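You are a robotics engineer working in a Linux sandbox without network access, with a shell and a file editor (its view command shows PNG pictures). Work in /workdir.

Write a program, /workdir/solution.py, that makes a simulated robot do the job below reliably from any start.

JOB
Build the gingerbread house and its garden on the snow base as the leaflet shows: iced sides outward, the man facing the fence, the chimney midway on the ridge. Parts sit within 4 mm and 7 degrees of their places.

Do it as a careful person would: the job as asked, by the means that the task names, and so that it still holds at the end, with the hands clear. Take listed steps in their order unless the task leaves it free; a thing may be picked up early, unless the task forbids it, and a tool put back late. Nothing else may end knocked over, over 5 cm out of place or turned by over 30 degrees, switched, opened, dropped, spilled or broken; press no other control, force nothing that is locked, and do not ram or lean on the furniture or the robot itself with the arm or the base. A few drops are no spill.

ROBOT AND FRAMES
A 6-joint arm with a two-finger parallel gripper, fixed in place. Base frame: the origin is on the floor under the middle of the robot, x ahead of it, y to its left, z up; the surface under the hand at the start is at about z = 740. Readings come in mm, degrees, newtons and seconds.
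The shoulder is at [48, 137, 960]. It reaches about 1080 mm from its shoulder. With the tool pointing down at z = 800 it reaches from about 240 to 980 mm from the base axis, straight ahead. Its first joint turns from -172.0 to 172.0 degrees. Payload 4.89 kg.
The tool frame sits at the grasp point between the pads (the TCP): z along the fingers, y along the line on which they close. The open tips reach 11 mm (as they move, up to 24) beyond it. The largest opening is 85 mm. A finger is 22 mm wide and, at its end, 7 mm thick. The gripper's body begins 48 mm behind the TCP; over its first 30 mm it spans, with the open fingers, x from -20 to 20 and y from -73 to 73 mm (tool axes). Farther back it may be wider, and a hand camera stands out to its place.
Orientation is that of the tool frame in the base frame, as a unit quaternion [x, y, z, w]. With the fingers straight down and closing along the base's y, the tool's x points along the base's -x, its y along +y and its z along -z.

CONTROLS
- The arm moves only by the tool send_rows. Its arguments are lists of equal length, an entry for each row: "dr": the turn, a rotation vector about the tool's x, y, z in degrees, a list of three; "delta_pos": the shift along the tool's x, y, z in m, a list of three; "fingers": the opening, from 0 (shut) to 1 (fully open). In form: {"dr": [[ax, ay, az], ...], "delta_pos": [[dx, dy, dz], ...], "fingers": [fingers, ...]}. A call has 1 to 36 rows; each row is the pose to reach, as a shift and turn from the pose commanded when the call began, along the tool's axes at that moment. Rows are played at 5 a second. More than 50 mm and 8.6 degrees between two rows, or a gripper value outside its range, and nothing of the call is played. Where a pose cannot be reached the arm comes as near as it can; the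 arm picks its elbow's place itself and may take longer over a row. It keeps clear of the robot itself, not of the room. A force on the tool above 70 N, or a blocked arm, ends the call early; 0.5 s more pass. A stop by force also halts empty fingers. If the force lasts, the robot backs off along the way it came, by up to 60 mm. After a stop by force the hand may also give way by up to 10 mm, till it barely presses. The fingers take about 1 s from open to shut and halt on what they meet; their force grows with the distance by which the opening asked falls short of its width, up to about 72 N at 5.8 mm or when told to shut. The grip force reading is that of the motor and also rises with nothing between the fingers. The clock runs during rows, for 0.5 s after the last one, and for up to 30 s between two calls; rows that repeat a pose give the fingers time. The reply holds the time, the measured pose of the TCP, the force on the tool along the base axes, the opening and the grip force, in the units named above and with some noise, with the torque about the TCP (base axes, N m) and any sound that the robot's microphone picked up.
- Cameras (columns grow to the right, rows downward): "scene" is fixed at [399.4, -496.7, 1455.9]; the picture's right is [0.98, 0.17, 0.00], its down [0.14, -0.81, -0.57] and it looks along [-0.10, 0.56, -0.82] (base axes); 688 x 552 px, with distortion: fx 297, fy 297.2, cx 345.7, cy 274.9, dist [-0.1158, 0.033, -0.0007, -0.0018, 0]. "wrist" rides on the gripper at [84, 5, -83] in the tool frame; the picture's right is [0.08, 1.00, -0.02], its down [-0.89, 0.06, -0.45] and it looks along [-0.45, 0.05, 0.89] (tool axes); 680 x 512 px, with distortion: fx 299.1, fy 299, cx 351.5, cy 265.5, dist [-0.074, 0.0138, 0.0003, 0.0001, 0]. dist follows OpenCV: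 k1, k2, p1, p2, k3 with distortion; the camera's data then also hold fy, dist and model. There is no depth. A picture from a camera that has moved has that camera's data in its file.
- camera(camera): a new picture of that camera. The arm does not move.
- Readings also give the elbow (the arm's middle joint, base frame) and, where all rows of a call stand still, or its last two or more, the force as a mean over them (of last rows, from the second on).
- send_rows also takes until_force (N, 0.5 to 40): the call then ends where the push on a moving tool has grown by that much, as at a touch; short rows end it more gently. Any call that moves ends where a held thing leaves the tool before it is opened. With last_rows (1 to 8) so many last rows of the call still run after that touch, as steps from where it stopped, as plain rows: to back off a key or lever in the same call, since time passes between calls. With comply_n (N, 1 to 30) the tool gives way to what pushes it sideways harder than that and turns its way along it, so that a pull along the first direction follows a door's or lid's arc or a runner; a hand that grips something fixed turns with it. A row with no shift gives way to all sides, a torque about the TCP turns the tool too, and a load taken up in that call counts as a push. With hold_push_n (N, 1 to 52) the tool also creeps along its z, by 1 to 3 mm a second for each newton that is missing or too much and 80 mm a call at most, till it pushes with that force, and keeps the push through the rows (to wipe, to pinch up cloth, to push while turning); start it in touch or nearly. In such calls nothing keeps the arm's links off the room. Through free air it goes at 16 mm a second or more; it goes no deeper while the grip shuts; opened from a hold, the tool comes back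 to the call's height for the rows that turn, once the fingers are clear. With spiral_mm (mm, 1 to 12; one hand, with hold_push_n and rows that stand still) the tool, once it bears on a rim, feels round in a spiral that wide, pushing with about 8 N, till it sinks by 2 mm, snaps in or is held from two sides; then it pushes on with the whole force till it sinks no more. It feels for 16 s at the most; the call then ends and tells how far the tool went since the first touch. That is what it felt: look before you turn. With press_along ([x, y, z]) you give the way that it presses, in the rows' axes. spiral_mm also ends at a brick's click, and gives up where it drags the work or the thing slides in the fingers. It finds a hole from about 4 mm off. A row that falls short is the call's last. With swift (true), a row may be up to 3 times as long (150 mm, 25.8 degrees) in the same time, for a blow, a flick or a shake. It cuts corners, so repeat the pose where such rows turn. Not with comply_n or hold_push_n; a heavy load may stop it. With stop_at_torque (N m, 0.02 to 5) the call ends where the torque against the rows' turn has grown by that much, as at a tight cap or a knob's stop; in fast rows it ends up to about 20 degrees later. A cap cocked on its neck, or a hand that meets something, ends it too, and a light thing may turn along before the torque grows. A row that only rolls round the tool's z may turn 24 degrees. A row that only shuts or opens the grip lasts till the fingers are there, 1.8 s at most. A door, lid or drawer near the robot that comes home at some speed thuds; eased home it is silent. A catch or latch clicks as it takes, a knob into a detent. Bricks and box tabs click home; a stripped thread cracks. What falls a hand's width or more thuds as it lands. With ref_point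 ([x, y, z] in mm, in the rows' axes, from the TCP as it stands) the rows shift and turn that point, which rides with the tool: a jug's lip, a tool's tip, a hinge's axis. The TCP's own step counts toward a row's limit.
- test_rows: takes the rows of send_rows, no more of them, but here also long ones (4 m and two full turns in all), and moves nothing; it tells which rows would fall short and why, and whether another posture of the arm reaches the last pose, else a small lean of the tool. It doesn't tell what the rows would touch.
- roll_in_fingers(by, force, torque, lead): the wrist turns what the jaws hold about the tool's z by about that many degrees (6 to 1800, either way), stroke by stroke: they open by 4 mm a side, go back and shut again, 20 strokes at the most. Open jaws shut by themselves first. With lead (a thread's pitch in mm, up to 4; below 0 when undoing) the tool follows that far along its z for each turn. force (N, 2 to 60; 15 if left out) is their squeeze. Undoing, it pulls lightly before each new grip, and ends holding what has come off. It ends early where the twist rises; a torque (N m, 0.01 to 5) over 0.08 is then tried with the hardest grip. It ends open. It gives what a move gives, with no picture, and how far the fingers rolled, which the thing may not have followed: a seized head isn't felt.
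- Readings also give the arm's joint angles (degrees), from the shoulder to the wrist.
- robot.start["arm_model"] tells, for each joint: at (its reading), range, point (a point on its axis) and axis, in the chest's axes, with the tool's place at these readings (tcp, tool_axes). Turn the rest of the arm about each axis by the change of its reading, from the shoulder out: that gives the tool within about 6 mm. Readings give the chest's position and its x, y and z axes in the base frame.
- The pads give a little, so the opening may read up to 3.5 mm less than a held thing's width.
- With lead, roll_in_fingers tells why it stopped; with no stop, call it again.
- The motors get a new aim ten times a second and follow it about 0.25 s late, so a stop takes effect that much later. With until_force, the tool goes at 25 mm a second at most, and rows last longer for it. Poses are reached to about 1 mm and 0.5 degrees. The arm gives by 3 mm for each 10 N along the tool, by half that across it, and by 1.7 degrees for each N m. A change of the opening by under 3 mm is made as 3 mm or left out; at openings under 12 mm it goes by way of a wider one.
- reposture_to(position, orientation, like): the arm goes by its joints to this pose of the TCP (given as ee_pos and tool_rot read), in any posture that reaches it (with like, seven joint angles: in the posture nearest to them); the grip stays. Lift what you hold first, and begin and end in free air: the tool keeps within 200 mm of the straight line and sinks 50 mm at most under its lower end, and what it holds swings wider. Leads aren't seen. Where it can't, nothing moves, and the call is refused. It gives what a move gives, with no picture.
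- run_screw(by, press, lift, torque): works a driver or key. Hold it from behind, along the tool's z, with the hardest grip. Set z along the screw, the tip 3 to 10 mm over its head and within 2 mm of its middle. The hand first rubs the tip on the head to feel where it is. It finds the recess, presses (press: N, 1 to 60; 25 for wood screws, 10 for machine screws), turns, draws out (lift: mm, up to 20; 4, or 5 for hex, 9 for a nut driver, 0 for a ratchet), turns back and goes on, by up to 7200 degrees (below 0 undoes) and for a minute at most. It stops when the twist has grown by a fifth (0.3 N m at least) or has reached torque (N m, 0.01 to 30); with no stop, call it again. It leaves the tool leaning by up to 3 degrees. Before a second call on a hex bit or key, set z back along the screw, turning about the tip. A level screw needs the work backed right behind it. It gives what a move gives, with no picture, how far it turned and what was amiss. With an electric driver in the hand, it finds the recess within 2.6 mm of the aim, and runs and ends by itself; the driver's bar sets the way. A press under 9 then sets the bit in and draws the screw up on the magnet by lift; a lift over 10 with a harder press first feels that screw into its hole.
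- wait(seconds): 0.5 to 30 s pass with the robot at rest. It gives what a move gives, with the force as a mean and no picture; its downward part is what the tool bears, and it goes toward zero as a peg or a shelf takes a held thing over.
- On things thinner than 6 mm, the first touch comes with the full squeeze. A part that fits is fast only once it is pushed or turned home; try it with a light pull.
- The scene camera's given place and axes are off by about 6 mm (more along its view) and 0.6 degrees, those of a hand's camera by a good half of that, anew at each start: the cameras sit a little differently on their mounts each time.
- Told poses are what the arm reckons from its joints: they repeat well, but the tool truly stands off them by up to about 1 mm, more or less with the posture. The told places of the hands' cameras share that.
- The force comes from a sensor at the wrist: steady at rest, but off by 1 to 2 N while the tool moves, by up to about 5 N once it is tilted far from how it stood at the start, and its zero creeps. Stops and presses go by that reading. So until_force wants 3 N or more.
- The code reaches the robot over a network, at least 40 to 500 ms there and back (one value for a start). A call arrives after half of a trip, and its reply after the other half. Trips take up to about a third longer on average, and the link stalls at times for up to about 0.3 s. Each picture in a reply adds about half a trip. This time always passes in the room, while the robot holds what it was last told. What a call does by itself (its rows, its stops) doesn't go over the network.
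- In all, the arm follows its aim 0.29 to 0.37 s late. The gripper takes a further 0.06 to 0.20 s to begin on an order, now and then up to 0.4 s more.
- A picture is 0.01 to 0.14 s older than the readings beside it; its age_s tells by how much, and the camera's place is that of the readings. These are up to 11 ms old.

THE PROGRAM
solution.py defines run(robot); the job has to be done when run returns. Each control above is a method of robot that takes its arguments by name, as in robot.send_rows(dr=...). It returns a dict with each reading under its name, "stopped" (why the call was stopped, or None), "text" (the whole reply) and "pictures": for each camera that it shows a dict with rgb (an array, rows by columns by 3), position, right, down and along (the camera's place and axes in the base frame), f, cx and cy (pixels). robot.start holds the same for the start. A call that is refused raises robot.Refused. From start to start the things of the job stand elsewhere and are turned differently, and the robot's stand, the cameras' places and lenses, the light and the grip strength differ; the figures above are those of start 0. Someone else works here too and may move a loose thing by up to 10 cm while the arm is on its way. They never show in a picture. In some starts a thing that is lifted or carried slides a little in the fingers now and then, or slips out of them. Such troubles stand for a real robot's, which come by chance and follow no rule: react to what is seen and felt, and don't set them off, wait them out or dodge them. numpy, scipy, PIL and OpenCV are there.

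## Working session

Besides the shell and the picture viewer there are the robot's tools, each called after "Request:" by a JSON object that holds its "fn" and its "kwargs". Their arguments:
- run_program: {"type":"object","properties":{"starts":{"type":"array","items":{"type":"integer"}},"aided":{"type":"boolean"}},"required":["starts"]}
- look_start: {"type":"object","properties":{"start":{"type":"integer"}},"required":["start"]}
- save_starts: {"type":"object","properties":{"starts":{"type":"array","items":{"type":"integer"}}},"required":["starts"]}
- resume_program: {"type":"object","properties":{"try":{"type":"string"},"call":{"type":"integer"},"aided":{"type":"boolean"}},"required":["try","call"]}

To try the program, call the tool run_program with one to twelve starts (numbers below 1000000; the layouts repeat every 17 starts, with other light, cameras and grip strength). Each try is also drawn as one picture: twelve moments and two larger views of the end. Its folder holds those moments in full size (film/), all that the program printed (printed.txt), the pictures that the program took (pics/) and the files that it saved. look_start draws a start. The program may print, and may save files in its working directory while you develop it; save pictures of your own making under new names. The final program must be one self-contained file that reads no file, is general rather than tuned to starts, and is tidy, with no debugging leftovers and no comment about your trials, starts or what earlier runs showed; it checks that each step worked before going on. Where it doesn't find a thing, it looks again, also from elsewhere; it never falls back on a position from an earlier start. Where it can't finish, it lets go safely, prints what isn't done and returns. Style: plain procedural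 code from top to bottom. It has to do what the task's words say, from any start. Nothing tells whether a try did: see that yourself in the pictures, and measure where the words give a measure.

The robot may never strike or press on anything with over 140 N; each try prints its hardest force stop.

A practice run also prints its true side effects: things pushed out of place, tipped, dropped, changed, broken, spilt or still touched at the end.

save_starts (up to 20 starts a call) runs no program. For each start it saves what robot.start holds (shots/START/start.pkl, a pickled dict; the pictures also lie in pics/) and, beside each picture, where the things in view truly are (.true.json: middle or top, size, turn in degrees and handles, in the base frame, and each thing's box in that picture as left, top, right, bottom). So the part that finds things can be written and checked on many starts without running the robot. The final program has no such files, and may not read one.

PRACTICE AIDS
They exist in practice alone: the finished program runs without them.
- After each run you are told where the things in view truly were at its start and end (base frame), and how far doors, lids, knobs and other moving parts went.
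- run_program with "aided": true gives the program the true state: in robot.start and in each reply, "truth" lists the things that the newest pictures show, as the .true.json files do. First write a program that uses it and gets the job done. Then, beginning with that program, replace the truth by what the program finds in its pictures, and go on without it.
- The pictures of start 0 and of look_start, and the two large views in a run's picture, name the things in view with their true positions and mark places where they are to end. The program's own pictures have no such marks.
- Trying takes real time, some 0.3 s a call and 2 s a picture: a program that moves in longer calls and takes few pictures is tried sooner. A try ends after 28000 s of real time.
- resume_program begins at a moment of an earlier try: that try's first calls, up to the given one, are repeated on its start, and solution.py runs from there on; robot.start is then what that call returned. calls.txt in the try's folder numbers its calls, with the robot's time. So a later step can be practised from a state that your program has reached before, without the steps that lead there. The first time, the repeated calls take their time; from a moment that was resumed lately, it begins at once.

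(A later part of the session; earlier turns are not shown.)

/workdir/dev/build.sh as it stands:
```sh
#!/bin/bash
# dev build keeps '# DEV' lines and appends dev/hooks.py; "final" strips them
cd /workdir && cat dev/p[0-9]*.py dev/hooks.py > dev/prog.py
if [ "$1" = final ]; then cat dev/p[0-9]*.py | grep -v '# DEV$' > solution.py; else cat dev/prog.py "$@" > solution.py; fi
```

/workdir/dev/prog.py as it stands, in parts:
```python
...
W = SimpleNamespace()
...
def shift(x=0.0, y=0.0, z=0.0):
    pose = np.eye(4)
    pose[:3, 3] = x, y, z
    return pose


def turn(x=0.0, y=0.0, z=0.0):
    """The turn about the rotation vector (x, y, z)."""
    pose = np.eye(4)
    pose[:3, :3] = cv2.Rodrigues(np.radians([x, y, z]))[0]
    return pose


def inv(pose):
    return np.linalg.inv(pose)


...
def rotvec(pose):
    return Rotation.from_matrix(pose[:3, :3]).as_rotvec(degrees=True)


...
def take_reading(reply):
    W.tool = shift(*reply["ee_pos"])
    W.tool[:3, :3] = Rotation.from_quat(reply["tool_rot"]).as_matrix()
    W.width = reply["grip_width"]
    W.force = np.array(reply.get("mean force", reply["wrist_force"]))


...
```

```bash
cd /workdir && cat dev/p7_icing.py dev/p8_plan.py dev/p9_job.py dev/hooks.py dev/data.py dev/t13.py dev/x6.py
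```

```text
# ---------------------------------------------------------------- telling the iced sides

def strokes(*lines):
    """Points (x, z) along lines on a face and along their mirror images."""
    points = np.concatenate([np.linspace(line[:2], line[2:], 8) for line in lines])
    return np.r_[points, points * (-1, 1)]


# For each kind: points on the icing, and for each of them a bare point close by.
ICING = {"gable": (strokes((4, 104.2, 24, 87.7), (26, 86, 46, 69.6), (48, 64, 48, 40)),
                   strokes((7, 95, 22, 82.5), (24, 80.5, 41, 66.5), (42, 62, 42, 42))),
         "side wall": (strokes((14, 50, 29, 50), (14, 44, 29, 44), (14, 36, 29, 36)),
                       strokes((0, 50, 5, 50), (38, 44, 42, 44), (0, 36, 5, 36))),
         "man": (strokes((4, 65, 4, 66.5), (0, 56.5, 4, 58.5), (18, 43, 18, 48)),
                 strokes((0, 68, 0, 71), (3, 51, 6, 48), (11, 44, 11, 47)))}
GABLE_DOT = strokes((0, 84, 2, 87)), strokes((10, 81, 13, 86))


def contrast(pose, marks, pictures, others):
    """The log ratios of the colours at marks to those beside them on the face toward -y.

    Also returns how much of the face was seen, where 1 is one whole good view.
    """
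    marked, bare = (apply(pose, np.insert(points, 1, -3.7, axis=1) * W.scale) for points in marks)
    total, seen = np.zeros(3), 0.0
    for picture in pictures:
        way = camera_of(picture)[:3, 3] - marked.mean(axis=0)
        facing = -unit(way) @ pose[:3, 1]
        if facing > 0.3:
            both = in_sight(picture, marked, None, others) & in_sight(picture, bare, None, others)
            colours = [sample(picture.rgb, project(picture, points[both])) + 8 for points in (marked, bare)]
            weight = min(1.0, facing * 400 / norm(way)) ** 3 / len(marked)
            total += weight * np.log(colours[0] / colours[1]).sum(axis=0)
            seen += weight * both.sum()
    return total / (seen + 1e-3), seen


def iced_evidence(part, pictures):
    """Above zero if the icing is on the part's side toward -y, below zero if on the other."""
    evidence = 0.0
    for sign, pose in ((1, part.pose), (-1, part.pose @ turn(z=180))):
        ratios, seen = contrast(pose, ICING[part.kind], pictures, without(W.things, [part]))
        evidence += sign * np.clip((ratios[1] - 0.13) / 0.1, -1, 2) * min(1.0, seen / 0.4)
    return evidence


def door_evidence(gable, pictures):
    """Above zero if the dot under the gable's apex is red, as over the door; below if yellow."""
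    ratios, seen = contrast(gable.pose, GABLE_DOT, pictures, without(W.things, [gable]))
    return np.clip((ratios[0] - 2 * ratios[1]) / 0.2, -2, 2) * min(1.0, seen / 0.3)


def view_from(point, direction, distance):
    """Arm coordinates that put the camera about that way from a point, looking at it."""
    views = []
    for pitch, roll, spin in product((-20, 0, 20, 35), (-25, 0, 25), range(-160, 161, 40)):
        coords = within_reach(view_of(point, distance, pitch, roll, spin))
        camera = arm_pose(coords) @ W.mount
        way = unit(camera[:3, 3] - point)
        cost = 60 * norm(way - direction) + (abs(pitch) + abs(roll)) / 10
        views.append((cost + 200 * max(0, 0.87 + way @ camera[:3, 2]), coords))
    views.sort(key=lambda view: view[0])
    return next((coords for _, coords in views if reachable(arm_pose(coords))
                 and clearance(arm_pose(coords), OPEN, W.things) >= ROOMY), views[0][1])


def study_rack(rack):
    """Turn the models of a rack's one-sided parts as their icing lies, and name the gables."""
    group = [thing for thing in W.things if thing is rack
             or any(thing.kind == kind for kind, _, _ in RACKED[rack.kind])]
    parts = [part for part in group if part.kind in ICING]
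    gables = [part for part in parts if part.kind == "gable"]
    middle = np.mean([apply(part.pose, (0, 0, 55)) for part in parts], axis=0)
    pictures = []
    for aside, rise in ((0, 1.25), (0.6, 1.1), (-0.6, 1.7)):
        ways = [unit(rack.pose[:3, :3] @ (aside, side, rise)) for side in (-1, 1)]
        pictures += pictures_from([view_from(middle, way, 190 + 25 * len(gables)) for way in ways])
        move = refine(group, pictures, ON_TABLE, W.things)[0]
        for thing in group:
            thing.pose = move @ thing.pose
        evidence = [iced_evidence(part, pictures) for part in parts]
        for part, value in zip(parts, evidence):
            part.pose = part.pose @ turn(z=180 * (value < 0))
        if gables:
            evidence.append(door_evidence(gables[0], pictures) - door_evidence(gables[1], pictures))
        note("evidence", rack.kind, np.array(evidence), six(inv(rack.pose) @ move @ rack.pose))  # DEV
        if min(np.abs(evidence)) > 1.2:
            break
    for gable, kind in zip(gables[::1 if evidence[-1] > 0 else -1], ("door gable", "window gable")):
        gable.kind, gable.shape = kind, W.shapes[kind]


# ---------------------------------------------------------------- choosing a grip

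def twins(kind):
    """The turns that leave a kind of part looking the same."""
    if kind == "pop" or "gumdrop" in kind:
        return [turn(z=angle) for angle in range(0, 360, 15)]
    return [np.eye(4), turn(z=180)] if kind in ("fence", "lower tree", "upper tree", "chimney") else [np.eye(4)]


@lru_cache(maxsize=None)
def grips_for(kind, scale):
    """Ways to hold a part, the firmest first: a cost, the tool's pose on the part, and the width."""
    part = new_thing(kind, np.eye(4))
    handle = new_thing(kind, np.eye(4), [part.shape[kind in ("roof", "pop")]])
    found = []
    for spin in (0, 90) if kind in ("roof", "chimney") else (0,):
        frame = shift(*handle.middle) @ turn(z=spin)
        half = abs(apply(inv(frame), edge_points(handle.shape))).max(axis=0)
        step = max(1.0, half.max() / 20)
        face = disc_of_shifts(norm(half), step, np.eye(3)[::2])
        face = face[distance_to(handle, apply(frame, face + (0, half[1] - 0.5, 0))) < 0.1]
        if handle.shape[0].turned:
            face = face[abs(face[:, 0]) < 0.1]
        body = apply(inv(frame), edge_points(part.shape))
        body = body[abs(body[:, 1]) > half[1] + 1.5]
        tips = disc_of_shifts(norm(half) + 8, 2.5 + half.max() / 14, np.eye(3)[::2])
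        if handle.shape[0].turned:
            tips = np.array(list(product(np.arange(-6, 6.1, 1.5), [0], np.linspace(-half[2], half[2], 17))))
        for lean, tip in product(range(-75, 76, 15), tips):
            fingers = shift(*tip) @ turn(y=lean) @ DOWN
            across, _, along = ((face - tip) @ fingers[:3, :3]).T
            touched = (abs(across) < 9.5) & (along < -1) & (along > -37)
            if touched.sum() < 3 or along[abs(across) < 20].min() < -45:
                continue
            beside = (body - tip) @ fingers[:3, :3]
            if ((abs(beside[:, 0]) < 13 + 9 * (beside[:, 2] < -36)) & (beside[:, 2] < 2)).any():
                continue
            patch = np.c_[across, along][touched]
            spread = norm(patch - patch.mean(axis=0)).mean()
            lever = half[0] + abs(face[touched, 0].mean())
            cost = (0.5 * lever / (spread + 0.5) + abs(patch[:, 0].mean()) / 8
                    + 4 / (1 - patch[:, 1].mean()) + 0.5 * (kind == "roof" and spin == 0))
            for side in (0, 180):
                tool = frame @ fingers @ turn(z=side) @ shift(z=-tip_reach(2 * half[1]))
                found.append((cost + abs(lean) / 40, tool, 2 * half[1]))
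    return sorted(found, key=lambda grip: grip[0])


def pose_cost(tool, width, way_out, things):
    """How awkward it is to grip or let go at a pose and to move the part along way_out."""
    path = [tool, tool @ shift(z=-20), tool @ shift(z=-45), shift(*15 * way_out) @ tool, shift(*35 * way_out) @ tool]
    room = ROOMY
    for pose in path:
        room = min(room, clearance(pose, width, things)) if tool[2, 2] < -0.3 and reachable(pose) else 0
        if room < 1:
            return np.inf
    coords = arm_coords(tool)
    return (max(0, 9 / room - 0.8) + 3 * (1 + tool[2, 2]) + max(0, abs(coords[5]) - 150) / 15
            + max(0, norm(forearm_end(coords)) - 780) / 15)


def level_twin(part):
    """The poses that a part can't be told from; a lying round part keeps its y axis level."""
    axis = part.pose[:3, 2]
    if len(twins(part.kind)) <= 2 or abs(axis[2]) > 0.9:
        return [part.pose @ twin for twin in twins(part.kind)]
    pose = part.pose @ turn(z=atand(part.pose[2, 1], part.pose[2, 0]))
    return [pose, pose @ turn(z=180)]


def plan_move(part, places):
    """The grip that suits both the part where it is and one of the places, or None."""
    things = without(W.things, [part])
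    starts = level_twin(part)
    ends = [place @ twin for place in places for twin in twins(part.kind)]
    best, least = None, np.inf
    for cost, grip, width in grips_for(part.kind, W.scale):
        if best and cost > (best.firmness + least) / 2:
            break
        if all(clearance(end @ grip, width + SLACK, W.built) < 1 for end in ends[::len(ends) // 8 + 1]):
            continue
        firmness = cost
        taking = [pose_cost(start @ grip, width + SLACK, np.eye(3)[2], things) for start in starts]
        cost += min(taking)
        if cost < least:
            putting = [pose_cost(end @ grip, width + SLACK, end[:3, 2], things) for end in ends]
            if cost + min(putting) < least:
                least = cost + min(putting)
                end = ends[np.argmin(putting)]
                best = SimpleNamespace(grip=grip, width=width, start=starts[np.argmin(taking)],
                                       end=inv(W.base.pose) @ end, cost=least, firmness=firmness)
    return best


SLACK = 8.0


def places_for(kind):
    """Where the parts of a kind belong, in the base's own frame."""
    def at(x, y, yaw=0, z=0.0):
        return shift(x * W.scale, y * W.scale, (BASE_FLOOR + z) * W.scale) @ turn(z=yaw)

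    roof_x, roof_z = on_slope(42.5, 0)
    return {"window gable": [at(0, HOUSE_Y + 55, 180)],
            "side wall": [at(51.5 * side, HOUSE_Y, 90 * side) for side in (-1, 1)],
            "door gable": [at(0, HOUSE_Y - 55)],
            "roof": [at(roof_x * side, HOUSE_Y, 90 * side, roof_z) @ turn(x=SLOPE) for side in (-1, 1)],
            "chimney": [at(0, HOUSE_Y, 0, APEX + 7 / cosd(SLOPE) - 11.4)],
            "lower tree": [at(108 * side, HOUSE_Y) for side in (-1, 1)],
            "upper tree": [at(108 * side, HOUSE_Y, 90, 17.5) for side in (-1, 1)],
            "red gumdrop": [at(*GUMDROP_HOLES[0])],
            "yellow gumdrop": [at(*GUMDROP_HOLES[1])],
            "purple gumdrop": [at(*GUMDROP_HOLES[2])],
            "pop": [at(*hole) for hole in POP_HOLES],
            "man": [at(88, -52)],
            "fence": [at(58 * side, -102) for side in (-1, 1)]}[kind]


STEPS = ("window gable", "side wall", "door gable", "roof", "chimney", "lower tree", "upper tree",
         "purple gumdrop", "yellow gumdrop", "red gumdrop", "pop", "man", "fence")


# ---------------------------------------------------------------- taking a part

UP = np.array([0.0, 0.0, 1.0])
FREE = (3, 3, 3, 3, 3, 3)


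def backed_off(tool, part, width):
    """The pose behind a grip at which the fingers are clear of the part."""
    for back in range(30, 111, 10):
        pose = tool @ shift(z=-back)
        if clearance(pose, width, [part]) > 16:
            break
    return pose


def check_pose(part, pictures, spread):
    """Fit a part anew near where it is thought to be. True if it is seen there."""
    start = search([part], pictures, [np.eye(4)], disc_of_shifts(4, 1), W.things, 2)[0][1]
    trial = moved([part], start)
    others = without(W.things, [part])
    move, share = refine(trial, pictures, spread, others, shift(*middle_of(part)))
    trial = moved(trial, move)
    colour = colour_fit(trial, pictures, others)
    note("check", part.kind, share, colour, six(inv(part.pose) @ trial[0].pose))  # DEV
    if share * np.sqrt(colour) > 0.22:
        part.pose = trial[0].pose
        return True
    return False


def pick(part, plan):
    opening = plan.width + SLACK
    on_part = inv(part.pose) @ plan.start
    ready = backed_off(plan.start @ plan.grip, part, opening)
    pictures = pictures_from([arm_coords(ready @ shift(-10, 40, -25))])
    set_fingers(opening)
    travel(ready)
    pictures.append(take_picture())
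    if not check_pose(part, pictures, (4, 4, 3, 4, 4, 4) if part.kind == "pop" else ON_TABLE):
        raise Trouble(f"the {part.kind} is not where it was")
    part.pose = part.pose @ on_part
    grasp = part.pose @ plan.grip
    settle(backed_off(grasp, part, opening) @ shift(z=10))
    if not glide(grasp, until_force=6):
        note("blocked", W.force, six(inv(grasp) @ W.tool))  # DEV
        glide(ready)
        raise Trouble(f"the fingers did not get to the {part.kind}")
    settle(grasp)
    set_fingers(plan.width - SQUEEZE)
    note("gripped", plan.width, W.width, W.force, six(inv(grasp) @ W.tool))  # DEV
    W.held, W.grip, W.held_width = part, plan.grip, W.width
    if not glide(shift(z=30) @ grasp, until_force=15):
        note("lift stop", W.force, six(inv(grasp) @ W.tool))  # DEV
        glide(shift(z=30) @ grasp)
    check_grip([take_picture()])


SQUEEZE = 2.5


def check_grip(pictures):
    move, share = refine([W.held], pictures, (3, 0.3, 3, 0.3, 3, 0.3), W.things, W.tool @ shift(z=10))
    note("in hand", share, colour_fit([W.held], pictures), six(shift(z=-10) @ inv(W.tool) @ move @ W.tool @ shift(z=10)), W.width)  # DEV


# ---------------------------------------------------------------- setting a part in

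def engagement(kind):
    """How far a part goes from its first touch till it is home."""
    return {"roof": 14, "chimney": 12, "upper tree": 55}.get(kind, BASE_TOP - BASE_FLOOR) * W.scale


def put(part, plan):
    place = W.base.pose @ plan.end
    way_out, depth = place[:3, 2], engagement(part.kind)
    travel(shift(*way_out * (depth + 22)) @ place @ W.grip)
    settle(shift(*way_out * (depth + 8)) @ place @ W.grip)
    pictures = [take_picture()]
    check_grip(pictures)
    move, share = refine(W.built, pictures, (2, 2, 0.2, 0, 0, 0.5), W.things, shift(*place[:3, 3]))
    note("base", share, six(inv(place) @ move @ place))  # DEV
    place = move @ place
    for x, y in ((0, 0), (1.5, 0), (-1.5, 0), (0, 1.5), (0, -1.5), (3, 0), (-3, 0)):
        aim = place @ shift(x, y) @ W.grip
        settle(shift(*way_out * (depth + 3)) @ aim)
        free = glide(shift(*way_out * -5) @ aim, 2.5, until_force=5)
        left = (W.tool[:3, 3] - aim[:3, 3]) @ way_out
        note("insert", (x, y), free, left, W.force, six(inv(place) @ W.tool @ inv(W.grip)))  # DEV
        if left < 3:
            break
    part.pose = W.tool @ inv(W.grip)
    set_fingers(plan.width + SLACK)
    W.held = None
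    ready = backed_off(W.tool, part, W.opening)
    glide(ready)
    pictures = [take_picture(), *pictures_from([arm_coords(ready @ shift(-10, 50, -25))])]
    check_pose(part, pictures, FREE)
    note("placed", part.kind, six(inv(W.base.pose @ plan.end) @ part.pose))  # DEV
    W.built.append(part)


def run(robot):
    W.robot, W.opening, W.held = robot, OPEN, None
    W.table, W.mount_error, W.white = 740.0, np.eye(4), np.array([215.0, 208.0, 195.0])
    W.things, W.built, W.clouds, W.clutter = [], [], [], np.zeros(GRID.shape[:2])
    take_reading(robot.start)
    W.mount = inv(W.tool) @ take_picture().told
    find_parts(find_base())
    note("found", W.scale, six(W.base.pose), six(W.mount_error), len(W.things))  # DEV
    for rack in [thing for thing in W.things if thing.kind in RACKED]:
        study_rack(rack)
    for kind in STEPS:
        places = places_for(kind)
        for _ in list(places):
            parts = [thing for thing in without(W.things, W.built) if thing.kind == kind]
            plans = [(plan_move(part, [W.base.pose @ place for place in places]), part) for part in parts]
            plans = [entry for entry in plans if entry[0]]
            if not plans:
                note("TROUBLE no plan", kind)  # DEV
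                continue
            plan, part = min(plans, key=lambda entry: entry[0].cost)
            note("==", kind, plan.cost, apply(plan.grip, [0, 0, 24.5]) / W.scale, arm_coords(plan.start @ plan.grip)[3:], arm_coords(W.base.pose @ plan.end @ plan.grip)[3:])  # DEV
            try:
                pick(part, plan)
                put(part, plan)
                places = [place for place in places if gap(place, plan.end)[0] > 1]
            except Trouble as trouble:
                note("TROUBLE", trouble)  # DEV
                if W.held:
                    return


# ---- dev hooks
import pickle as _pk, time as _time, traceback as _tb
np.set_printoptions(precision=1, suppress=True, linewidth=200)
_LOG = []; _PICS = []; _STATES = []
def _fmt(a):
    if isinstance(a, (float, np.floating)): return '%.2f' % a
    if isinstance(a, (list, tuple)): return '(' + ' '.join(map(_fmt, a)) + ')'
    if isinstance(a, np.ndarray): return '[' + ' '.join('%.1f' % x for x in a.ravel()) + ']'
    return str(a)
def six(p): return np.r_[p[:3, 3], rotvec(p)]
def note(*a):
    s = 'c%d p%d t%.0f ' % (getattr(W, 'calls', 0), len(_PICS), getattr(W, 't', 0)) + ' '.join(map(_fmt, a))
    if not hasattr(W, 'calls'):
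        if getattr(W, 'verbose', 0): print(s)
        return
    _LOG.append(s)
    _STATES.append(dict(text=s, pics=len(_PICS), tool=W.tool, grip=getattr(W, 'grip', None), things=[(t.kind, t.pose, t is W.held, any(t is b for b in W.built)) for t in W.things]))
class _Spy:
    def __init__(s, r): s.r = r; s.start = r.start; s.Refused = r.Refused; W.calls = 0
    def __getattr__(s, k):
        def f(**kw):
            W.calls += 1; r = getattr(s.r, k)(**kw); W.t = r.get('t', getattr(W, 't', 0))
            if k == 'camera':
                p = dict(r['pictures'][kw['camera']]); p.pop('rgb')
                _PICS.append(dict(pic=p, cam=kw['camera'], tool=W.tool, width=W.width, truth=r.get('truth'), call=W.calls))
            else:
                ex = {q: r[q] for q in r if q not in s.start and q not in ('mean force', 'truth') and not q.startswith('joints allow')}
                if ex or (r['stopped'] and 'as was asked' not in r['stopped']): note('REPLY', r['stopped'], ex, np.array(r['wrist_force']))
            return r
        return f
_run = run
def run(robot):
    t0 = _time.time(); c0 = _time.process_time()
    try: _run(_Spy(robot))
    except Exception: note('CRASH', _tb.format_exc()); print(_tb.format_exc()[-600:])
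    finally:
        open('log.txt', 'w').write('\n'.join(_LOG) + '\n')
        keep = {k: getattr(W, k, None) for k in ('mount', 'mount_error', 'scale', 'table', 'white', 'clutter')}
        _pk.dump(dict(pics=_PICS, states=_STATES, W=keep, leaflets=[t.shape for t in W.things if t.kind == 'leaflet']), open('state.pkl', 'wb'))
        print('real %.0f cpu %.0f troubles %d' % (_time.time() - t0, _time.process_time() - c0, sum('TROUBLE' in l for l in _LOG)))
import pickle,glob,numpy as np,cv2,sys
sys.path.insert(0,'/workdir'); sys.path.insert(0,'/workdir/dev')
from mont import mont
def surveys(sel=None,name='s*[yo]'):
    for f in sorted(glob.glob(f'/workdir/runs/*/{name}.pkl')):
        n=int(f.split('start')[1].split('/')[0])
        if sel and n not in sel: continue
        yield n,pickle.load(open(f,'rb'))
from prog import *
def pics_of(d,tag=None):
    return [as_picture(v['pic'],new_thing('hand',v['tool'],hand_shape(85)[:-1])) for v in d['views'] if tag in (None,v['tag'])]
def overlay(p,things,others=(),zoom=1,crop=None,col=(0,255,0)):
    im=cv2.resize(np.clip(p.rgb,0,255).astype(np.uint8)[:,:,::-1],None,fx=zoom,fy=zoom,interpolation=cv2.INTER_CUBIC)
    P,A,w=visible_edges(p,things,others); uv=(project(p,P)+.5)*zoom-.5
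    for (u,v),ww in zip(uv,w): cv2.circle(im,(int(round(u)),int(round(v))),0 if zoom<2 else 1,col if ww>.26 else (255,200,0),-1)
    if crop:
        c=(uv.min(0)+uv.max(0))/2 if len(uv) else np.array([340,256])*zoom
        im=cv2.getRectSubPix(im,(crop,crop),(float(int(c[0])+.5),float(int(c[1])+.5)))
    return im
NAMES={'snow base':'base','roof panel':'roof','lower tree half':'lower tree','upper tree half':'upper tree','biscuit fence':'fence','cake pop':'pop','gingerbread man':'man'}
def true_things(truth,table,s):
    out=[]
    for t in truth:
        k=NAMES.get(t['name'],t['name'])
        if k not in W.shapes: continue
        if k=='pop':
            pose=shift(*t['centre'])@turn(z=t['yaw'])@turn(x=t['tilt'])@shift(z=-33*s)
        else: pose=shift(*t['centre'][:2],table+(0 if k in('base','roof') else 4*s))@turn(z=t['yaw'])
        out.append(new_thing(k,pose))
    return out
CAL=pickle.load(open('/workdir/tmp/cal.pkl','rb'))
def setup(n):
    b,s,me=CAL[n]; W.mount_error=me; W.scale=s; W.table=b[2,3]; W.shapes=kit_shapes(s); W.base=new_thing('base',b)
def world(n):
    setup(n); T,W.clutter=pickle.load(open(f'/workdir/tmp/world{n}.pkl','rb')); W.things=[new_thing(*t) for t in T]; W.base=W.things[0]; W.held=None
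np.set_printoptions(precision=2,suppress=True,linewidth=200)
from data import *
import time,prog
for n in eval(sys.argv[1]):
    world(n); W.built=[W.base]; print('==',n); t00=time.time()
    for kind in STEPS:
        places=places_for(kind)
        while places:
            t0=time.time(); parts=[t for t in without(W.things,W.built) if t.kind==kind]
            pl=[(plan_move(t,[W.base.pose@p for p in places]),t) for t in parts]; pl=[x for x in pl if x[0]]
            if not pl: print(kind,'NO PLAN',round(time.time()-t0,1)); t=parts[0]; t.pose=W.base.pose@places.pop(); W.built.append(t); continue
            p,t=min(pl,key=lambda x:x[0].cost); th=without(W.things,[t]); a,b=p.start@p.grip,W.base.pose@p.end@p.grip
            if len(sys.argv)<3 or p.cost>float(sys.argv[2]): print(f'{kind:14s} {len(grips_for(kind,W.scale))} cost {p.cost:.1f} tip',np.round(apply(p.grip,[0,0,tip_reach(p.width)])/W.scale),'lean',round(atand(norm(p.grip[:2,2]),-p.grip[2,2])),np.round(arm_coords(a)[3:]),np.round(arm_coords(b)[3:]),'room %.1f %.1f'%(clearance(a,p.width+8,th),clearance(b,p.width+8,th)),round(time.time()-t0,1))
            t.pose=W.base.pose@p.end; W.built.append(t); places=[q for q in places if gap(q,p.end)[0]>1]
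    print('total',round(time.time()-t00))

BASE=np.array([[-0.9968287184705398, 0.07957704463211628, 0.0, 606.2344463284179], [-0.07957704463211628, -0.9968287184705396, 0.0, 214.03147438011013], [0.0, 0.0, 1.0, 734.595354067497], [0.0, 0.0, 0.0, 1.0]]); GRIP=np.array([[-1.0, 0.0, 0.0, 0.0], [0.0, 1.0, 0.0, 2.220446049250313e-15], [0.0, 0.0, -1.0, 61.427193999688015], [0.0, 0.0, 0.0, 1.0]]); W.scale=1.0201998333246671

def run(robot):
    W.robot=robot; take_reading(robot.start); W.opening=6.12-2.5
    place=BASE@places_for('lower tree')[1]; place=min([BASE@p for p in places_for('lower tree')],key=lambda p:gap(p,W.tool)[0])
    rel=lambda: _fmt(six(inv(place)@W.tool@inv(GRIP)))
    tgt=place@shift(z=25)@GRIP
    out=[]
    for k in range(5): glide(tgt); out.append(rel())
    print('iter',*out); out=[]
    for k in range(3): follow([W.tool]*2); out.append(rel())
    print('still',*out); out=[]
    for k in range(4): follow([tgt]*4); out.append(rel())
    print('iter4',*out); out=[]
    for k in range(10): follow([shift(*place[:3,0]*(0.3 if k<5 else -0.3))@W.tool]); out.append(rel())
    print('steps',*out)
    for name,opt,step in (('uf12',dict(until_force=12),2.5),('c1',dict(until_force=10,comply_n=1),2.5),('sp',None,0)):
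        for x,y in ((0,0),(-1,-1),(2,1.5),(-2.5,0)):
            aim=place@shift(x,y)@GRIP
            glide(shift(z=8)@W.tool); glide(shift(z=14)@aim); glide(shift(z=14)@aim); a=rel()
            if opt: ok=glide(shift(z=-4)@aim,step,**opt)
            else:
                r=robot.send_rows(dr=[[0,0,0]]*10,delta_pos=[[0,0,0]]*10,fingers=[W.opening/85]*10,hold_push_n=8,spiral_mm=4); take_reading(r); ok=[(q,r[q]) for q in r if q not in robot.start and 'force' not in q],r['stopped'],r['t']
            print(name,a,rel(),_fmt(W.force),ok)
```

```bash
cd /workdir && ls runs/011_start210 runs/012_start210 && grep -v REPLY runs/011_start210/log.txt | cut -c1-170 | sed -n 14,140p
```

```text
runs/011_start210:
calls.txt
film
film.png
log.txt
pics
printed.txt
solution.py
state.pkl

runs/012_start210:
calls.txt
film
film.png
printed.txt
solution.py
c83 p42 t170 evidence wall rack [3.0 1.0 2.6 1.3 4.0] [0.1 0.0 0.0 -0.0 -0.0 -0.0]
c87 p44 t183 evidence wall rack [3.0 1.8 2.7 1.6 4.0] [-0.0 0.3 -0.1 0.1 0.1 -0.0]
c92 p46 t199 evidence figure rack [-3.0] [-0.3 -0.0 0.3 -0.3 -0.3 0.0]
c92 p46 t199 == window gable 3.07 [0.0 0.0 86.0] [-0.2 -0.1 -61.2] [0.0 0.0 -7.1]
c98 p48 t214 check window gable 0.74 0.58 [0.1 -0.4 -0.5 -0.1 -0.1 -0.2]
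c108 p48 t225 gripped 7.14 6.70 [0.1 0.1 -0.5] [-0.1 0.1 -0.0 -0.5 -0.1 0.0]
c110 p49 t227 in hand 0.69 0.27 [0.6 -0.0 -1.6 0.1 -0.2 0.1] 6.70
c116 p50 t235 in hand 0.69 0.23 [-0.0 -0.2 -0.6 0.2 0.7 0.1] 6.70
c116 p50 t235 base 0.67 [-0.3 -0.0 0.1 0.0 0.0 0.0]
c121 p50 t241 insert (0 0) False -1.72 [0.2 0.0 0.3] [1.2 -0.1 -1.7 -0.0 -0.3 0.1]
c127 p52 t248 check window gable 0.79 0.47 [-0.6 -0.2 -0.2 -0.3 0.0 -0.2]
c127 p52 t248 placed window gable [0.2 -0.4 -1.8 -0.3 -0.3 -0.1]
c127 p52 t248 == side wall 2.90 [0.0 0.0 35.2] [-0.2 -0.0 -57.0] [0.0 0.0 -91.2]
c132 p54 t259 check side wall 0.67 0.64 [0.3 -0.1 -0.2 -0.0 0.0 -0.6]
c142 p54 t271 gripped 7.14 6.70 [-0.3 -0.2 -0.4] [0.2 -0.1 0.3 0.0 -0.1 0.3]
c144 p55 t273 in hand 0.70 0.13 [-1.0 -0.2 0.3 0.1 0.9 -0.1] 6.70
c150 p56 t280 in hand 0.75 0.04 [0.0 -0.1 0.1 -0.0 0.5 0.0] 6.70
c150 p56 t280 base 0.57 [-0.3 -0.3 0.1 0.0 0.0 -0.2]
c155 p56 t286 insert (0 0) False -1.60 [-0.7 0.4 0.6] [0.3 -0.2 -1.6 -0.1 0.1 -0.2]
c161 p58 t293 check side wall 0.82 0.38 [-0.5 -0.7 0.5 -0.5 -0.2 0.2]
c161 p58 t293 placed side wall [-0.5 -1.2 -1.0 -0.6 -0.1 -0.3]
c161 p58 t293 == side wall 9.54 [-34.8 0.0 64.2] [-0.2 -0.1 -60.8] [0.0 0.0 92.5]
c166 p60 t303 check side wall 0.73 0.70 [-0.3 -0.1 0.2 -0.1 0.0 -0.5]
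c176 p60 t313 gripped 7.14 6.70 [0.1 -0.3 -0.1] [-0.3 -0.4 0.1 0.3 0.5 -0.3]
c178 p61 t315 in hand 0.74 0.35 [-2.7 -0.3 1.9 0.1 0.2 0.1] 6.70
c184 p62 t326 in hand 0.89 0.03 [-1.1 -0.3 0.4 -0.0 -0.3 0.2] 6.70
c184 p62 t326 base 0.74 [-0.4 -0.4 0.1 0.0 0.0 -0.1]
c189 p62 t332 insert (0 0) False -0.82 [0.3 0.3 -0.3] [-0.3 0.2 -0.9 0.0 0.2 -0.3]
c195 p64 t338 check side wall 0.76 0.40 [1.0 -0.2 -1.0 -0.3 -0.0 -0.1]
c195 p64 t338 placed side wall [0.3 -0.4 -1.8 -0.2 0.1 -0.4]
c195 p64 t338 == door gable 2.73 [0.0 0.0 79.3] [-0.2 -0.1 120.1] [0.0 0.0 4.3]
c200 p66 t347 check door gable 0.72 0.73 [-0.1 -0.1 -0.2 -0.0 0.0 -0.2]
c210 p66 t358 gripped 7.14 6.70 [0.2 0.1 -0.2] [-0.0 0.2 0.5 0.5 0.0 -0.2]
c212 p67 t360 in hand 0.67 0.77 [-0.9 -0.4 -0.4 -0.3 0.3 -0.1] 6.70
c218 p68 t368 in hand 0.68 0.44 [-0.9 -0.1 -0.8 -0.2 0.3 -0.0] 6.70
c218 p68 t368 base 0.65 [0.3 -0.0 0.3 0.0 0.0 0.0]
c223 p68 t375 insert (0 0) False -2.30 [0.4 0.3 0.5] [-0.1 -0.3 -2.3 0.1 -0.1 0.2]
c229 p70 t383 check door gable 0.74 0.58 [-0.5 0.2 0.4 -0.0 0.4 -0.3]
c229 p70 t383 placed door gable [-0.4 -0.1 -1.6 0.1 0.2 -0.1]
c229 p70 t383 == roof 2.20 [0.0 -4.7 10.8] [0.1 0.0 -18.1] [40.0 1.4 -1.7]
c234 p72 t392 check roof 0.78 0.75 [-0.3 0.0 -0.3 0.2 0.1 0.0]
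c244 p72 t402 gripped 22.44 21.60 [-0.0 0.5 -0.4] [-0.6 -0.2 0.5 0.0 0.4 0.3]
c246 p73 t404 in hand 0.64 0.46 [-0.7 0.2 2.4 -0.1 -3.4 -0.2] 21.60
c252 p74 t412 in hand 0.59 0.67 [-0.8 0.1 3.5 -0.1 -2.7 -0.2] 21.60
c252 p74 t412 base 0.73 [-0.2 0.2 -0.5 -0.0 0.1 0.1]
c257 p74 t418 insert (0 0) False -1.92 [-0.8 2.0 -1.1] [-0.4 -0.1 -1.9 -0.2 0.2 0.1]
c263 p76 t424 check roof 0.75 0.73 [0.3 -1.2 0.7 0.5 -0.2 -0.2]
c263 p76 t424 placed roof [-0.3 -1.0 -1.7 0.3 0.0 0.0]
c263 p76 t424 == roof 2.20 [0.0 -4.7 10.8] [0.1 -0.3 -147.5] [-40.0 -0.6 -0.7]
c268 p78 t436 check roof 0.68 0.74 [-0.1 0.8 -0.5 -0.2 0.0 0.0]
c278 p78 t446 gripped 22.44 21.60 [0.4 0.1 -0.4] [0.2 -0.1 0.3 -0.3 0.0 -0.1]
c280 p79 t448 in hand 0.57 0.59 [-1.7 0.1 3.5 0.3 -0.3 0.0] 21.60
c286 p80 t459 in hand 0.55 0.43 [-0.6 0.0 2.3 0.1 -2.7 -0.2] 21.60
c286 p80 t459 base 0.67 [-0.0 0.2 -0.2 -0.0 -0.0 -0.0]
c291 p80 t465 insert (0 0) False -0.87 [1.1 -2.0 0.4] [-0.2 0.2 -0.9 0.1 -0.2 -0.1]
c297 p82 t472 check roof 0.75 0.67 [0.2 -2.1 0.3 -0.3 0.2 0.1]
c297 p82 t472 placed roof [-0.1 -1.6 -0.7 -0.2 -0.1 0.0]
c297 p82 t472 == chimney 0.93 [0.0 0.0 10.4] [0.1 0.1 -102.9] [0.0 0.0 88.7]
c302 p84 t482 check chimney 0.67 0.75 [0.2 -0.3 0.0 0.1 -0.1 -0.4]
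c312 p84 t493 gripped 32.03 33.60 [0.4 0.3 -0.1] [-0.3 0.4 0.2 -0.3 0.4 0.1]
c314 p85 t495 in hand 0.70 0.65 [0.1 -0.0 -0.1 0.0 -0.7 -0.0] 33.60
c321 p86 t508 in hand 0.63 0.44 [2.1 -0.0 -3.0 0.0 -1.5 -0.0] 33.60
c321 p86 t508 base 0.57 [-0.8 -0.2 -0.1 0.0 0.0 0.1]
c326 p86 t514 insert (0 0) False -0.28 [0.5 -0.3 0.1] [0.3 0.1 -0.3 -0.1 -0.2 0.1]
c332 p88 t521 check chimney 0.57 0.76 [0.0 0.2 0.2 0.4 0.4 -0.3]
c332 p88 t521 placed chimney [-0.5 0.1 -0.2 0.3 0.2 -0.0]
c332 p88 t521 == lower tree 1.75 [0.0 0.0 36.2] [-0.3 -0.4 76.7] [0.0 0.0 -1.7]
c337 p90 t530 check lower tree 0.60 0.36 [0.2 -0.2 -0.2 0.1 0.0 -0.1]
c347 p90 t541 gripped 6.12 5.90 [0.2 0.2 -0.1] [-0.4 -0.6 0.6 0.0 0.4 -0.2]
c349 p91 t543 in hand 0.68 0.19 [-0.7 -0.3 1.4 -0.1 0.9 -0.1] 5.90
c355 p92 t552 in hand 0.67 0.09 [-1.0 -0.0 1.9 -0.1 1.7 0.0] 5.90
c355 p92 t552 base 0.63 [-0.3 -0.1 0.1 0.0 0.0 0.0]
c360 p92 t558 insert (0 0) False 7.63 [1.1 -0.3 -0.5] [0.7 -0.5 7.6 -0.0 -0.3 0.1]
c365 p92 t563 insert (1.50 0) False 7.33 [0.8 0.6 -0.6] [1.6 -0.1 7.3 0.2 0.3 0.1]
c370 p92 t568 insert (-1.50 0) False 8.73 [0.6 0.6 -0.3] [-0.8 -0.4 8.7 -0.0 -0.3 0.1]
c375 p92 t573 insert (0 1.50) False 9.83 [0.7 0.5 0.0] [0.3 2.4 9.8 0.3 0.1 -0.3]
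c380 p92 t578 insert (0 -1.50) False 8.83 [0.3 0.1 0.0] [0.5 -1.0 8.8 -0.1 0.0 0.2]
c385 p92 t583 insert (3 0) False 9.13 [-0.2 0.1 0.0] [2.9 0.7 9.1 0.4 0.2 -0.2]
c390 p92 t588 insert (-3 0) False 9.73 [0.4 -0.2 0.5] [-3.4 -0.4 9.7 -0.2 0.0 -0.3]
c396 p94 t595 check lower tree 0.34 0.24 [0.5 -0.8 0.3 0.0 -0.2 2.0]
c396 p94 t595 placed lower tree [-3.6 -0.5 9.9 -0.2 0.0 -0.3]
c396 p94 t595 == lower tree 2.12 [-5.0 0.0 36.2] [-4.9 13.9 71.9] [-15.0 -0.3 -1.0]
c401 p96 t604 check lower tree 0.61 0.39 [0.3 -0.4 0.1 0.1 0.0 -0.0]
c411 p96 t616 gripped 6.12 5.90 [0.2 0.2 1.0] [0.1 -0.0 0.4 0.2 0.3 -0.0]
c413 p97 t618 in hand 0.68 0.45 [-0.6 -0.0 0.6 -0.2 0.5 -0.0] 5.90
c417 p98 t624 in hand 0.72 0.21 [-0.5 -0.0 -0.1 -0.1 0.8 -0.0] 5.90
c417 p98 t624 base 0.60 [0.1 -0.1 0.1 0.0 0.0 -0.2]
c422 p98 t630 insert (0 0) False -2.13 [0.6 -0.9 0.7] [-0.0 0.7 -2.1 0.1 -0.2 0.2]
c428 p100 t638 check lower tree 0.66 0.31 [-0.0 -0.5 -0.7 -0.3 0.5 -0.0]
c428 p100 t638 placed lower tree [0.0 0.0 -2.7 -0.1 0.3 -0.0]
c428 p100 t638 == upper tree 5.45 [0.0 0.0 55.0] [-0.2 -0.4 69.2] [0.0 0.0 88.9]
c433 p102 t657 check upper tree 0.71 0.50 [-0.2 -0.3 -0.2 0.1 0.0 0.1]
c443 p102 t667 gripped 6.12 5.90 [0.1 -0.2 -0.4] [-1.2 0.1 0.0 0.1 0.4 0.1]
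c445 p103 t669 in hand 0.66 0.38 [-0.8 -0.1 0.5 -0.1 0.8 -0.0] 5.90
c451 p104 t676 in hand 0.66 0.15 [-0.4 -0.0 -0.2 -0.1 0.6 0.0] 5.90
c451 p104 t676 base 0.60 [0.0 0.1 0.1 0.0 0.0 0.0]
c456 p104 t686 insert (0 0) False -0.65 [0.0 0.1 0.4] [0.4 0.3 -0.7 0.2 -0.1 0.2]
c462 p106 t693 check upper tree 0.69 0.49 [-0.1 -0.8 -0.9 -0.5 1.0 -0.2]
c462 p106 t693 placed upper tree [0.4 -0.4 -1.5 -0.3 0.9 0.1]
c462 p106 t693 == upper tree 6.31 [-19.8 0.0 30.2] [-0.3 -0.4 71.8] [0.0 0.0 90.9]
c467 p108 t705 check upper tree 0.72 0.50 [-0.2 -0.3 -0.3 0.1 0.0 0.2]
c477 p108 t716 gripped 6.12 5.90 [-0.1 0.0 -0.3] [-0.0 0.2 0.3 -0.2 0.2 0.1]
c479 p109 t718 in hand 0.77 0.23 [-2.1 0.0 -1.2 -0.2 0.9 0.1] 5.90
c485 p110 t726 in hand 0.60 0.18 [-2.0 -0.2 1.9 -0.0 -0.4 0.1] 5.90
c485 p110 t726 base 0.53 [-0.2 -0.7 0.6 0.0 0.0 -0.1]
c490 p110 t735 insert (0 0) False 9.16 [0.3 0.0 -0.4] [0.1 -0.3 9.2 0.2 -0.0 -0.2]
c495 p110 t744 insert (1.50 0) False 9.26 [-0.6 0.6 0.8] [1.4 -0.1 9.3 -0.0 -0.2 -0.1]
c500 p110 t751 insert (-1.50 0) False 36.96 [-0.4 0.5 0.5] [-1.1 -0.9 36.8 -0.1 0.3 -0.1]
c505 p110 t760 insert (0 1.50) False 9.56 [-0.8 0.0 0.9] [-0.4 1.2 9.6 0.1 -0.1 -0.1]
c510 p110 t769 insert (0 -1.50) False 8.06 [-0.1 -0.5 -0.1] [-0.0 -1.2 8.2 -0.0 -0.3 -0.1]
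c515 p110 t777 insert (3 0) False 23.96 [0.6 1.0 -0.6] [1.7 -0.3 23.9 -0.2 0.3 0.3]
c520 p110 t784 insert (-3 0) False 36.16 [-0.5 0.2 -0.4] [-2.9 -0.5 36.2 0.4 -0.1 -0.3]
c526 p112 t792 check upper tree 0.22 0.09 [-3.6 -4.4 1.9 -2.1 -0.4 -0.8]
c526 p112 t792 placed upper tree [-3.2 -1.3 36.8 0.4 -0.1 -0.4]
c526 p112 t792 == purple gumdrop 5.98 [0.0 0.0 13.6] [-0.0 -0.0 -35.5] [0.0 0.0 148.2]
c531 p114 t816 check purple gumdrop 0.90 0.93 [0.0 0.2 -0.4 -0.0 -0.0 2.1]
c541 p114 t826 gripped 16.31 15.10 [0.0 0.7 0.0] [0.9 -0.1 0.0 -0.3 0.5 -0.3]
c543 p115 t828 in hand 0.92 0.88 [-1.2 0.0 -0.6 0.0 -0.8 0.0] 15.10
c549 p116 t840 in hand 0.88 0.41 [-0.6 0.0 -0.9 0.0 0.2 -0.0] 15.10
c549 p116 t840 base 0.56 [-0.9 -0.2 0.2 0.0 0.0 0.0]
c554 p116 t845 insert (0 0) False -0.60 [0.2 -0.2 -0.3] [-0.7 -0.2 -0.6 0.3 0.4 0.1]
c560 p118 t853 check purple gumdrop 0.55 0.93 [-0.5 0.3 3.3 0.7 0.3 -0.0]
c560 p118 t853 placed purple gumdrop [-2.0 -0.1 3.0 1.0 0.7 0.1]
c560 p118 t853 == yellow gumdrop 9.70 [4.4 0.0 15.1] [1.0 -15.0 86.3] [-10.7 -10.6 135.8]
c565 p120 t877 check yellow gumdrop 0.62 0.63 [0.2 0.2 0.1 -0.0 -0.0 0.1]
c575 p120 t888 gripped 16.31 15.70 [0.8 0.2 -1.0] [-0.2 0.0 0.1 -0.0 -0.0 0.0]
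c577 p121 t890 in hand 0.81 0.24 [-0.3 -0.1 0.2 0.0 0.2 -0.0] 15.70
```

```bash
cd /workdir && sed -n 345,362p runs/011_start210/calls.txt | cut -c1-260; head -5 runs/012_start210/calls.txt | cut -c1-260; wc -l runs/012_start210/calls.txt; cat runs/012_start210/printed.txt | cut -c1-400 | head -12
```

```text
345 538.4 s send_rows
346 539.3 s send_rows
347 541.0 s send_rows
348 542.9 s send_rows
349 543.0 s camera
350 549.0 s send_rows
351 549.9 s send_rows
352 550.8 s send_rows
353 551.6 s send_rows
354 552.5 s send_rows
355 552.5 s camera
356 553.5 s send_rows
357 554.4 s send_rows
358 555.2 s send_rows
359 556.1 s send_rows
360 557.7 s send_rows
361 558.6 s send_rows
362 559.5 s send_rows
1 0.1 s camera
2 0.2 s camera
3 3.3 s send_rows
4 3.4 s camera
5 5.3 s send_rows
424 runs/012_start210/calls.txt
iter [-0.2 -1.5 24.9 0.1 -0.2 -6.3] [-0.2 -1.5 24.9 0.1 -0.2 -5.8] [-0.2 -2.1 25.1 0.5 0.1 -5.8] [-0.9 -2.4 24.9 0.5 0.1 -5.8] [-0.4 -3.5 25.8 0.5 0.1 -5.8]
still [-0.4 -3.4 25.7 0.5 0.1 -5.8] [-0.4 -3.4 25.7 0.5 0.1 -5.8] [-0.4 -3.4 25.7 0.5 0.1 -5.8]
iter4 [-0.4 -3.4 25.7 0.5 0.1 -5.3] [-0.4 -4.1 25.5 0.5 0.1 -5.3] [-0.8 -4.3 24.5 1.1 -0.2 -5.3] [-0.8 -4.3 24.6 1.0 -0.2 -5.3]
steps [-0.3 -5.2 24.8 1.0 -0.2 -5.3] [0.3 -4.8 24.8 1.0 -0.2 -5.3] [0.3 -4.9 24.8 1.0 -0.2 -5.3] [0.3 -4.9 24.8 1.0 -0.2 -5.3] [0.3 -4.9 24.8 1.0 -0.2 -5.3] [0.3 -4.9 24.8 1.0 -0.2 -5.3] [0.3 -4.9 24.8 1.0 -0.2 -5.3] [0.3 -4.9 24.8 1.0 -0.2 -5.3] [0.3 -4.9 24.8 1.0 -0.2 -5.3] [-0.5 -5.4 25.6 1.0 -0.2 -5.3]
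uf12 [-0.5 -5.1 30.8 1.0 -0.2 -4.8] [-0.5 -7.1 23.8 1.0 -0.2 -4.8] [0.0 -0.5 -0.5] False
uf12 [-0.1 -7.5 29.5 1.4 0.1 -4.3] [-0.2 -7.6 25.3 1.3 0.1 -4.3] [0.1 0.3 -0.7] False
uf12 [-0.2 -8.4 30.4 1.4 0.1 -4.3] [-0.2 -8.5 26.2 1.4 0.1 -4.3] [0.1 0.4 -0.3] False
uf12 [-0.3 -8.4 31.5 1.3 0.1 -4.3] [0.1 -7.9 27.2 1.9 -0.2 -3.9] [0.2 0.3 -0.2] False
c1 [-0.3 -9.4 32.7 1.9 -0.2 -3.9] [0.1 -9.0 28.6 1.9 -0.2 -3.9] [-0.2 0.2 -0.6] False
c1 [0.3 -9.2 35.1 1.9 -0.2 -3.9] [-0.0 -9.2 30.2 1.9 -0.2 -3.9] [0.1 -0.1 -0.9] False
c1 [-0.1 -9.3 35.7 1.8 0.3 -3.9] [-0.4 -9.3 32.0 1.8 0.3 -3.9] [-0.6 0.3 -0.2] False
c1 [-0.2 -9.3 37.2 1.8 0.3 -3.9] [-0.5 -9.4 32.5 1.8 0.3 -3.9] [-0.2 0.6 0.1] False
```

```bash
cd /workdir
cat > dev/x7.py <<'E'

def run(robot):
    import pickle
    W.robot=robot; take_reading(robot.start); W.opening=85; T0=W.tool.copy(); cmd=T0.copy(); out=[]
    def step(D,tag,**kw):
        nonlocal cmd
        r=robot.send_rows(dr=[rotvec(d).tolist() for d in D],delta_pos=[(d[:3,3]/1000).tolist() for d in D],fingers=[1.0]*len(D),**kw); take_reading(r); cmd=cmd@D[-1]
        out.append((tag,cmd.copy(),W.tool.copy(),r['joint angles'],r['t']))
    step([shift(z=40),shift(z=80)],'down')
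    for tag,d in (('x',shift(.2)),('y',shift(0,.2)),('z',shift(z=.2)),('ry',turn(y=.1)),('rx',turn(x=.1))):
        for k in range(12): step([d],tag+'+')
        for k in range(12): step([inv(d)],tag+'-')
    rng=np.random.default_rng(0)
    for k in range(12):
        d=shift(*rng.normal(0,8,3))@turn(*rng.normal(0,2,3)); step([d],'away'); step([inv(d)],'back')
    for k in range(10): step([shift(z=3)],'z3')
    pickle.dump(out,open('servo.pkl','wb'))
    print(robot.start['arm_model'])
E
dev/build.sh dev/x7.py
```

```text
(no output)
```

Request:
{"fn": "run_program", "kwargs": {"starts": [210], "aided": true}}

```text
start 210: the program ran to its end; ended at 135 s after 155 calls; force stops 0; side effects: none; picture: runs/013_start210/film.png
truly, at the start (base frame, mm): snow base middle [607.0, 214.0, 743.0], turned -175.0 degrees; window gable middle [812.0, 446.0, 799.0], turned 83.0 degrees; door gable middle [774.0, 451.0, 799.0], turned 83.0 degrees; side wall middle [736.0, 456.0, 774.0], turned 83.0 degrees; roof panel middle [584.0, 457.0, 746.0], turned -92.0 degrees; lower tree half middle [775.0, -57.0, 775.0], turned 87.0 degrees; upper tree half middle [771.0, -148.0, 774.0], turned -93.0 degrees; biscuit fence middle [698.0, -53.0, 761.0], turned 87.0 degrees; cake pop middle [578.0, 36.0, 742.0], turned -118.0 degrees; side wall middle [697.0, 461.0, 774.0], turned 83.0 degrees; roof panel middle [583.0, -67.0, 746.0], turned -94.0 degrees; lower tree half middle [737.0, -55.0, 775.0], turned 87.0 degrees; upper tree half middle [733.0, -147.0, 774.0], turned -93.0 degrees; biscuit fence middle [659.0, -52.0, 761.0], turned 87.0 degrees; cake pop middle [347.0, 101.0, 742.0], turned 4.0 degrees; gingerbread man middle [694.0,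 -145.0, 776.0], turned 87.0 degrees
truly, at the end (base frame, mm): snow base middle [607.0, 214.0, 743.0], turned -175.0 degrees; window gable middle [812.0, 446.0, 799.0], turned 83.0 degrees; door gable middle [774.0, 451.0, 799.0], turned 83.0 degrees; side wall middle [736.0, 456.0, 774.0], turned 83.0 degrees; roof panel middle [584.0, 457.0, 746.0], turned -92.0 degrees; lower tree half middle [775.0, -57.0, 775.0], turned 87.0 degrees; upper tree half middle [771.0, -148.0, 774.0], turned -93.0 degrees; biscuit fence middle [698.0, -53.0, 761.0], turned 87.0 degrees; cake pop middle [578.0, 36.0, 742.0], turned -118.0 degrees; side wall middle [697.0, 461.0, 774.0], turned 83.0 degrees; roof panel middle [583.0, -67.0, 746.0], turned -94.0 degrees; lower tree half middle [737.0, -55.0, 775.0], turned 87.0 degrees; upper tree half middle [733.0, -147.0, 774.0], turned -93.0 degrees; biscuit fence middle [659.0, -52.0, 761.0], turned 87.0 degrees; cake pop middle [347.0, 101.0, 742.0], turned 4.0 degrees; gingerbread man middle [694.0, -145.0, 776.0], turned 87.0 degrees
{'at': [-49.18, -15.31, 0.0, 119.07, 103.71, 90.14, -49.2], 'range': [[-170.0, 170.0], [-95.0, 112.0], [0.0, 0.0], [2.0, 164.0], [-66.0, 273.0], [-170.0, 170.0], [-175.0, 175.0]], 'point': [[60.0, 0.0, 0.0], [164.4, 90.2, 0.0], [164.4, 90.2, 0.0], [-8.1, 89.5, 409.9], [240.8, -198.6, 316.7], [336.9, -115.6, 316.7], [402.0, -191.4, 216.6]], 'axis': [[0.0, 0.0, 1.0], [0.7568, 0.6536, 0.0], [0.0, 0.0, 0.0], [0.7568, 0.6536, 0.0], [-0.7568, -0.6536, 0.0], [-0.6536, 0.7568, 0.0009], [-0.0025, -0.001, -1.0]], 'slides': [False, False, False, False, False, False, False], 'tcp': [401.7, -191.5, 74.5], 'tool_axes': [[-1.0, -0.0003, 0.0025], [-0.0003, 1.0, -0.001], [-0.0025, -0.001, -1.0]]}
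```

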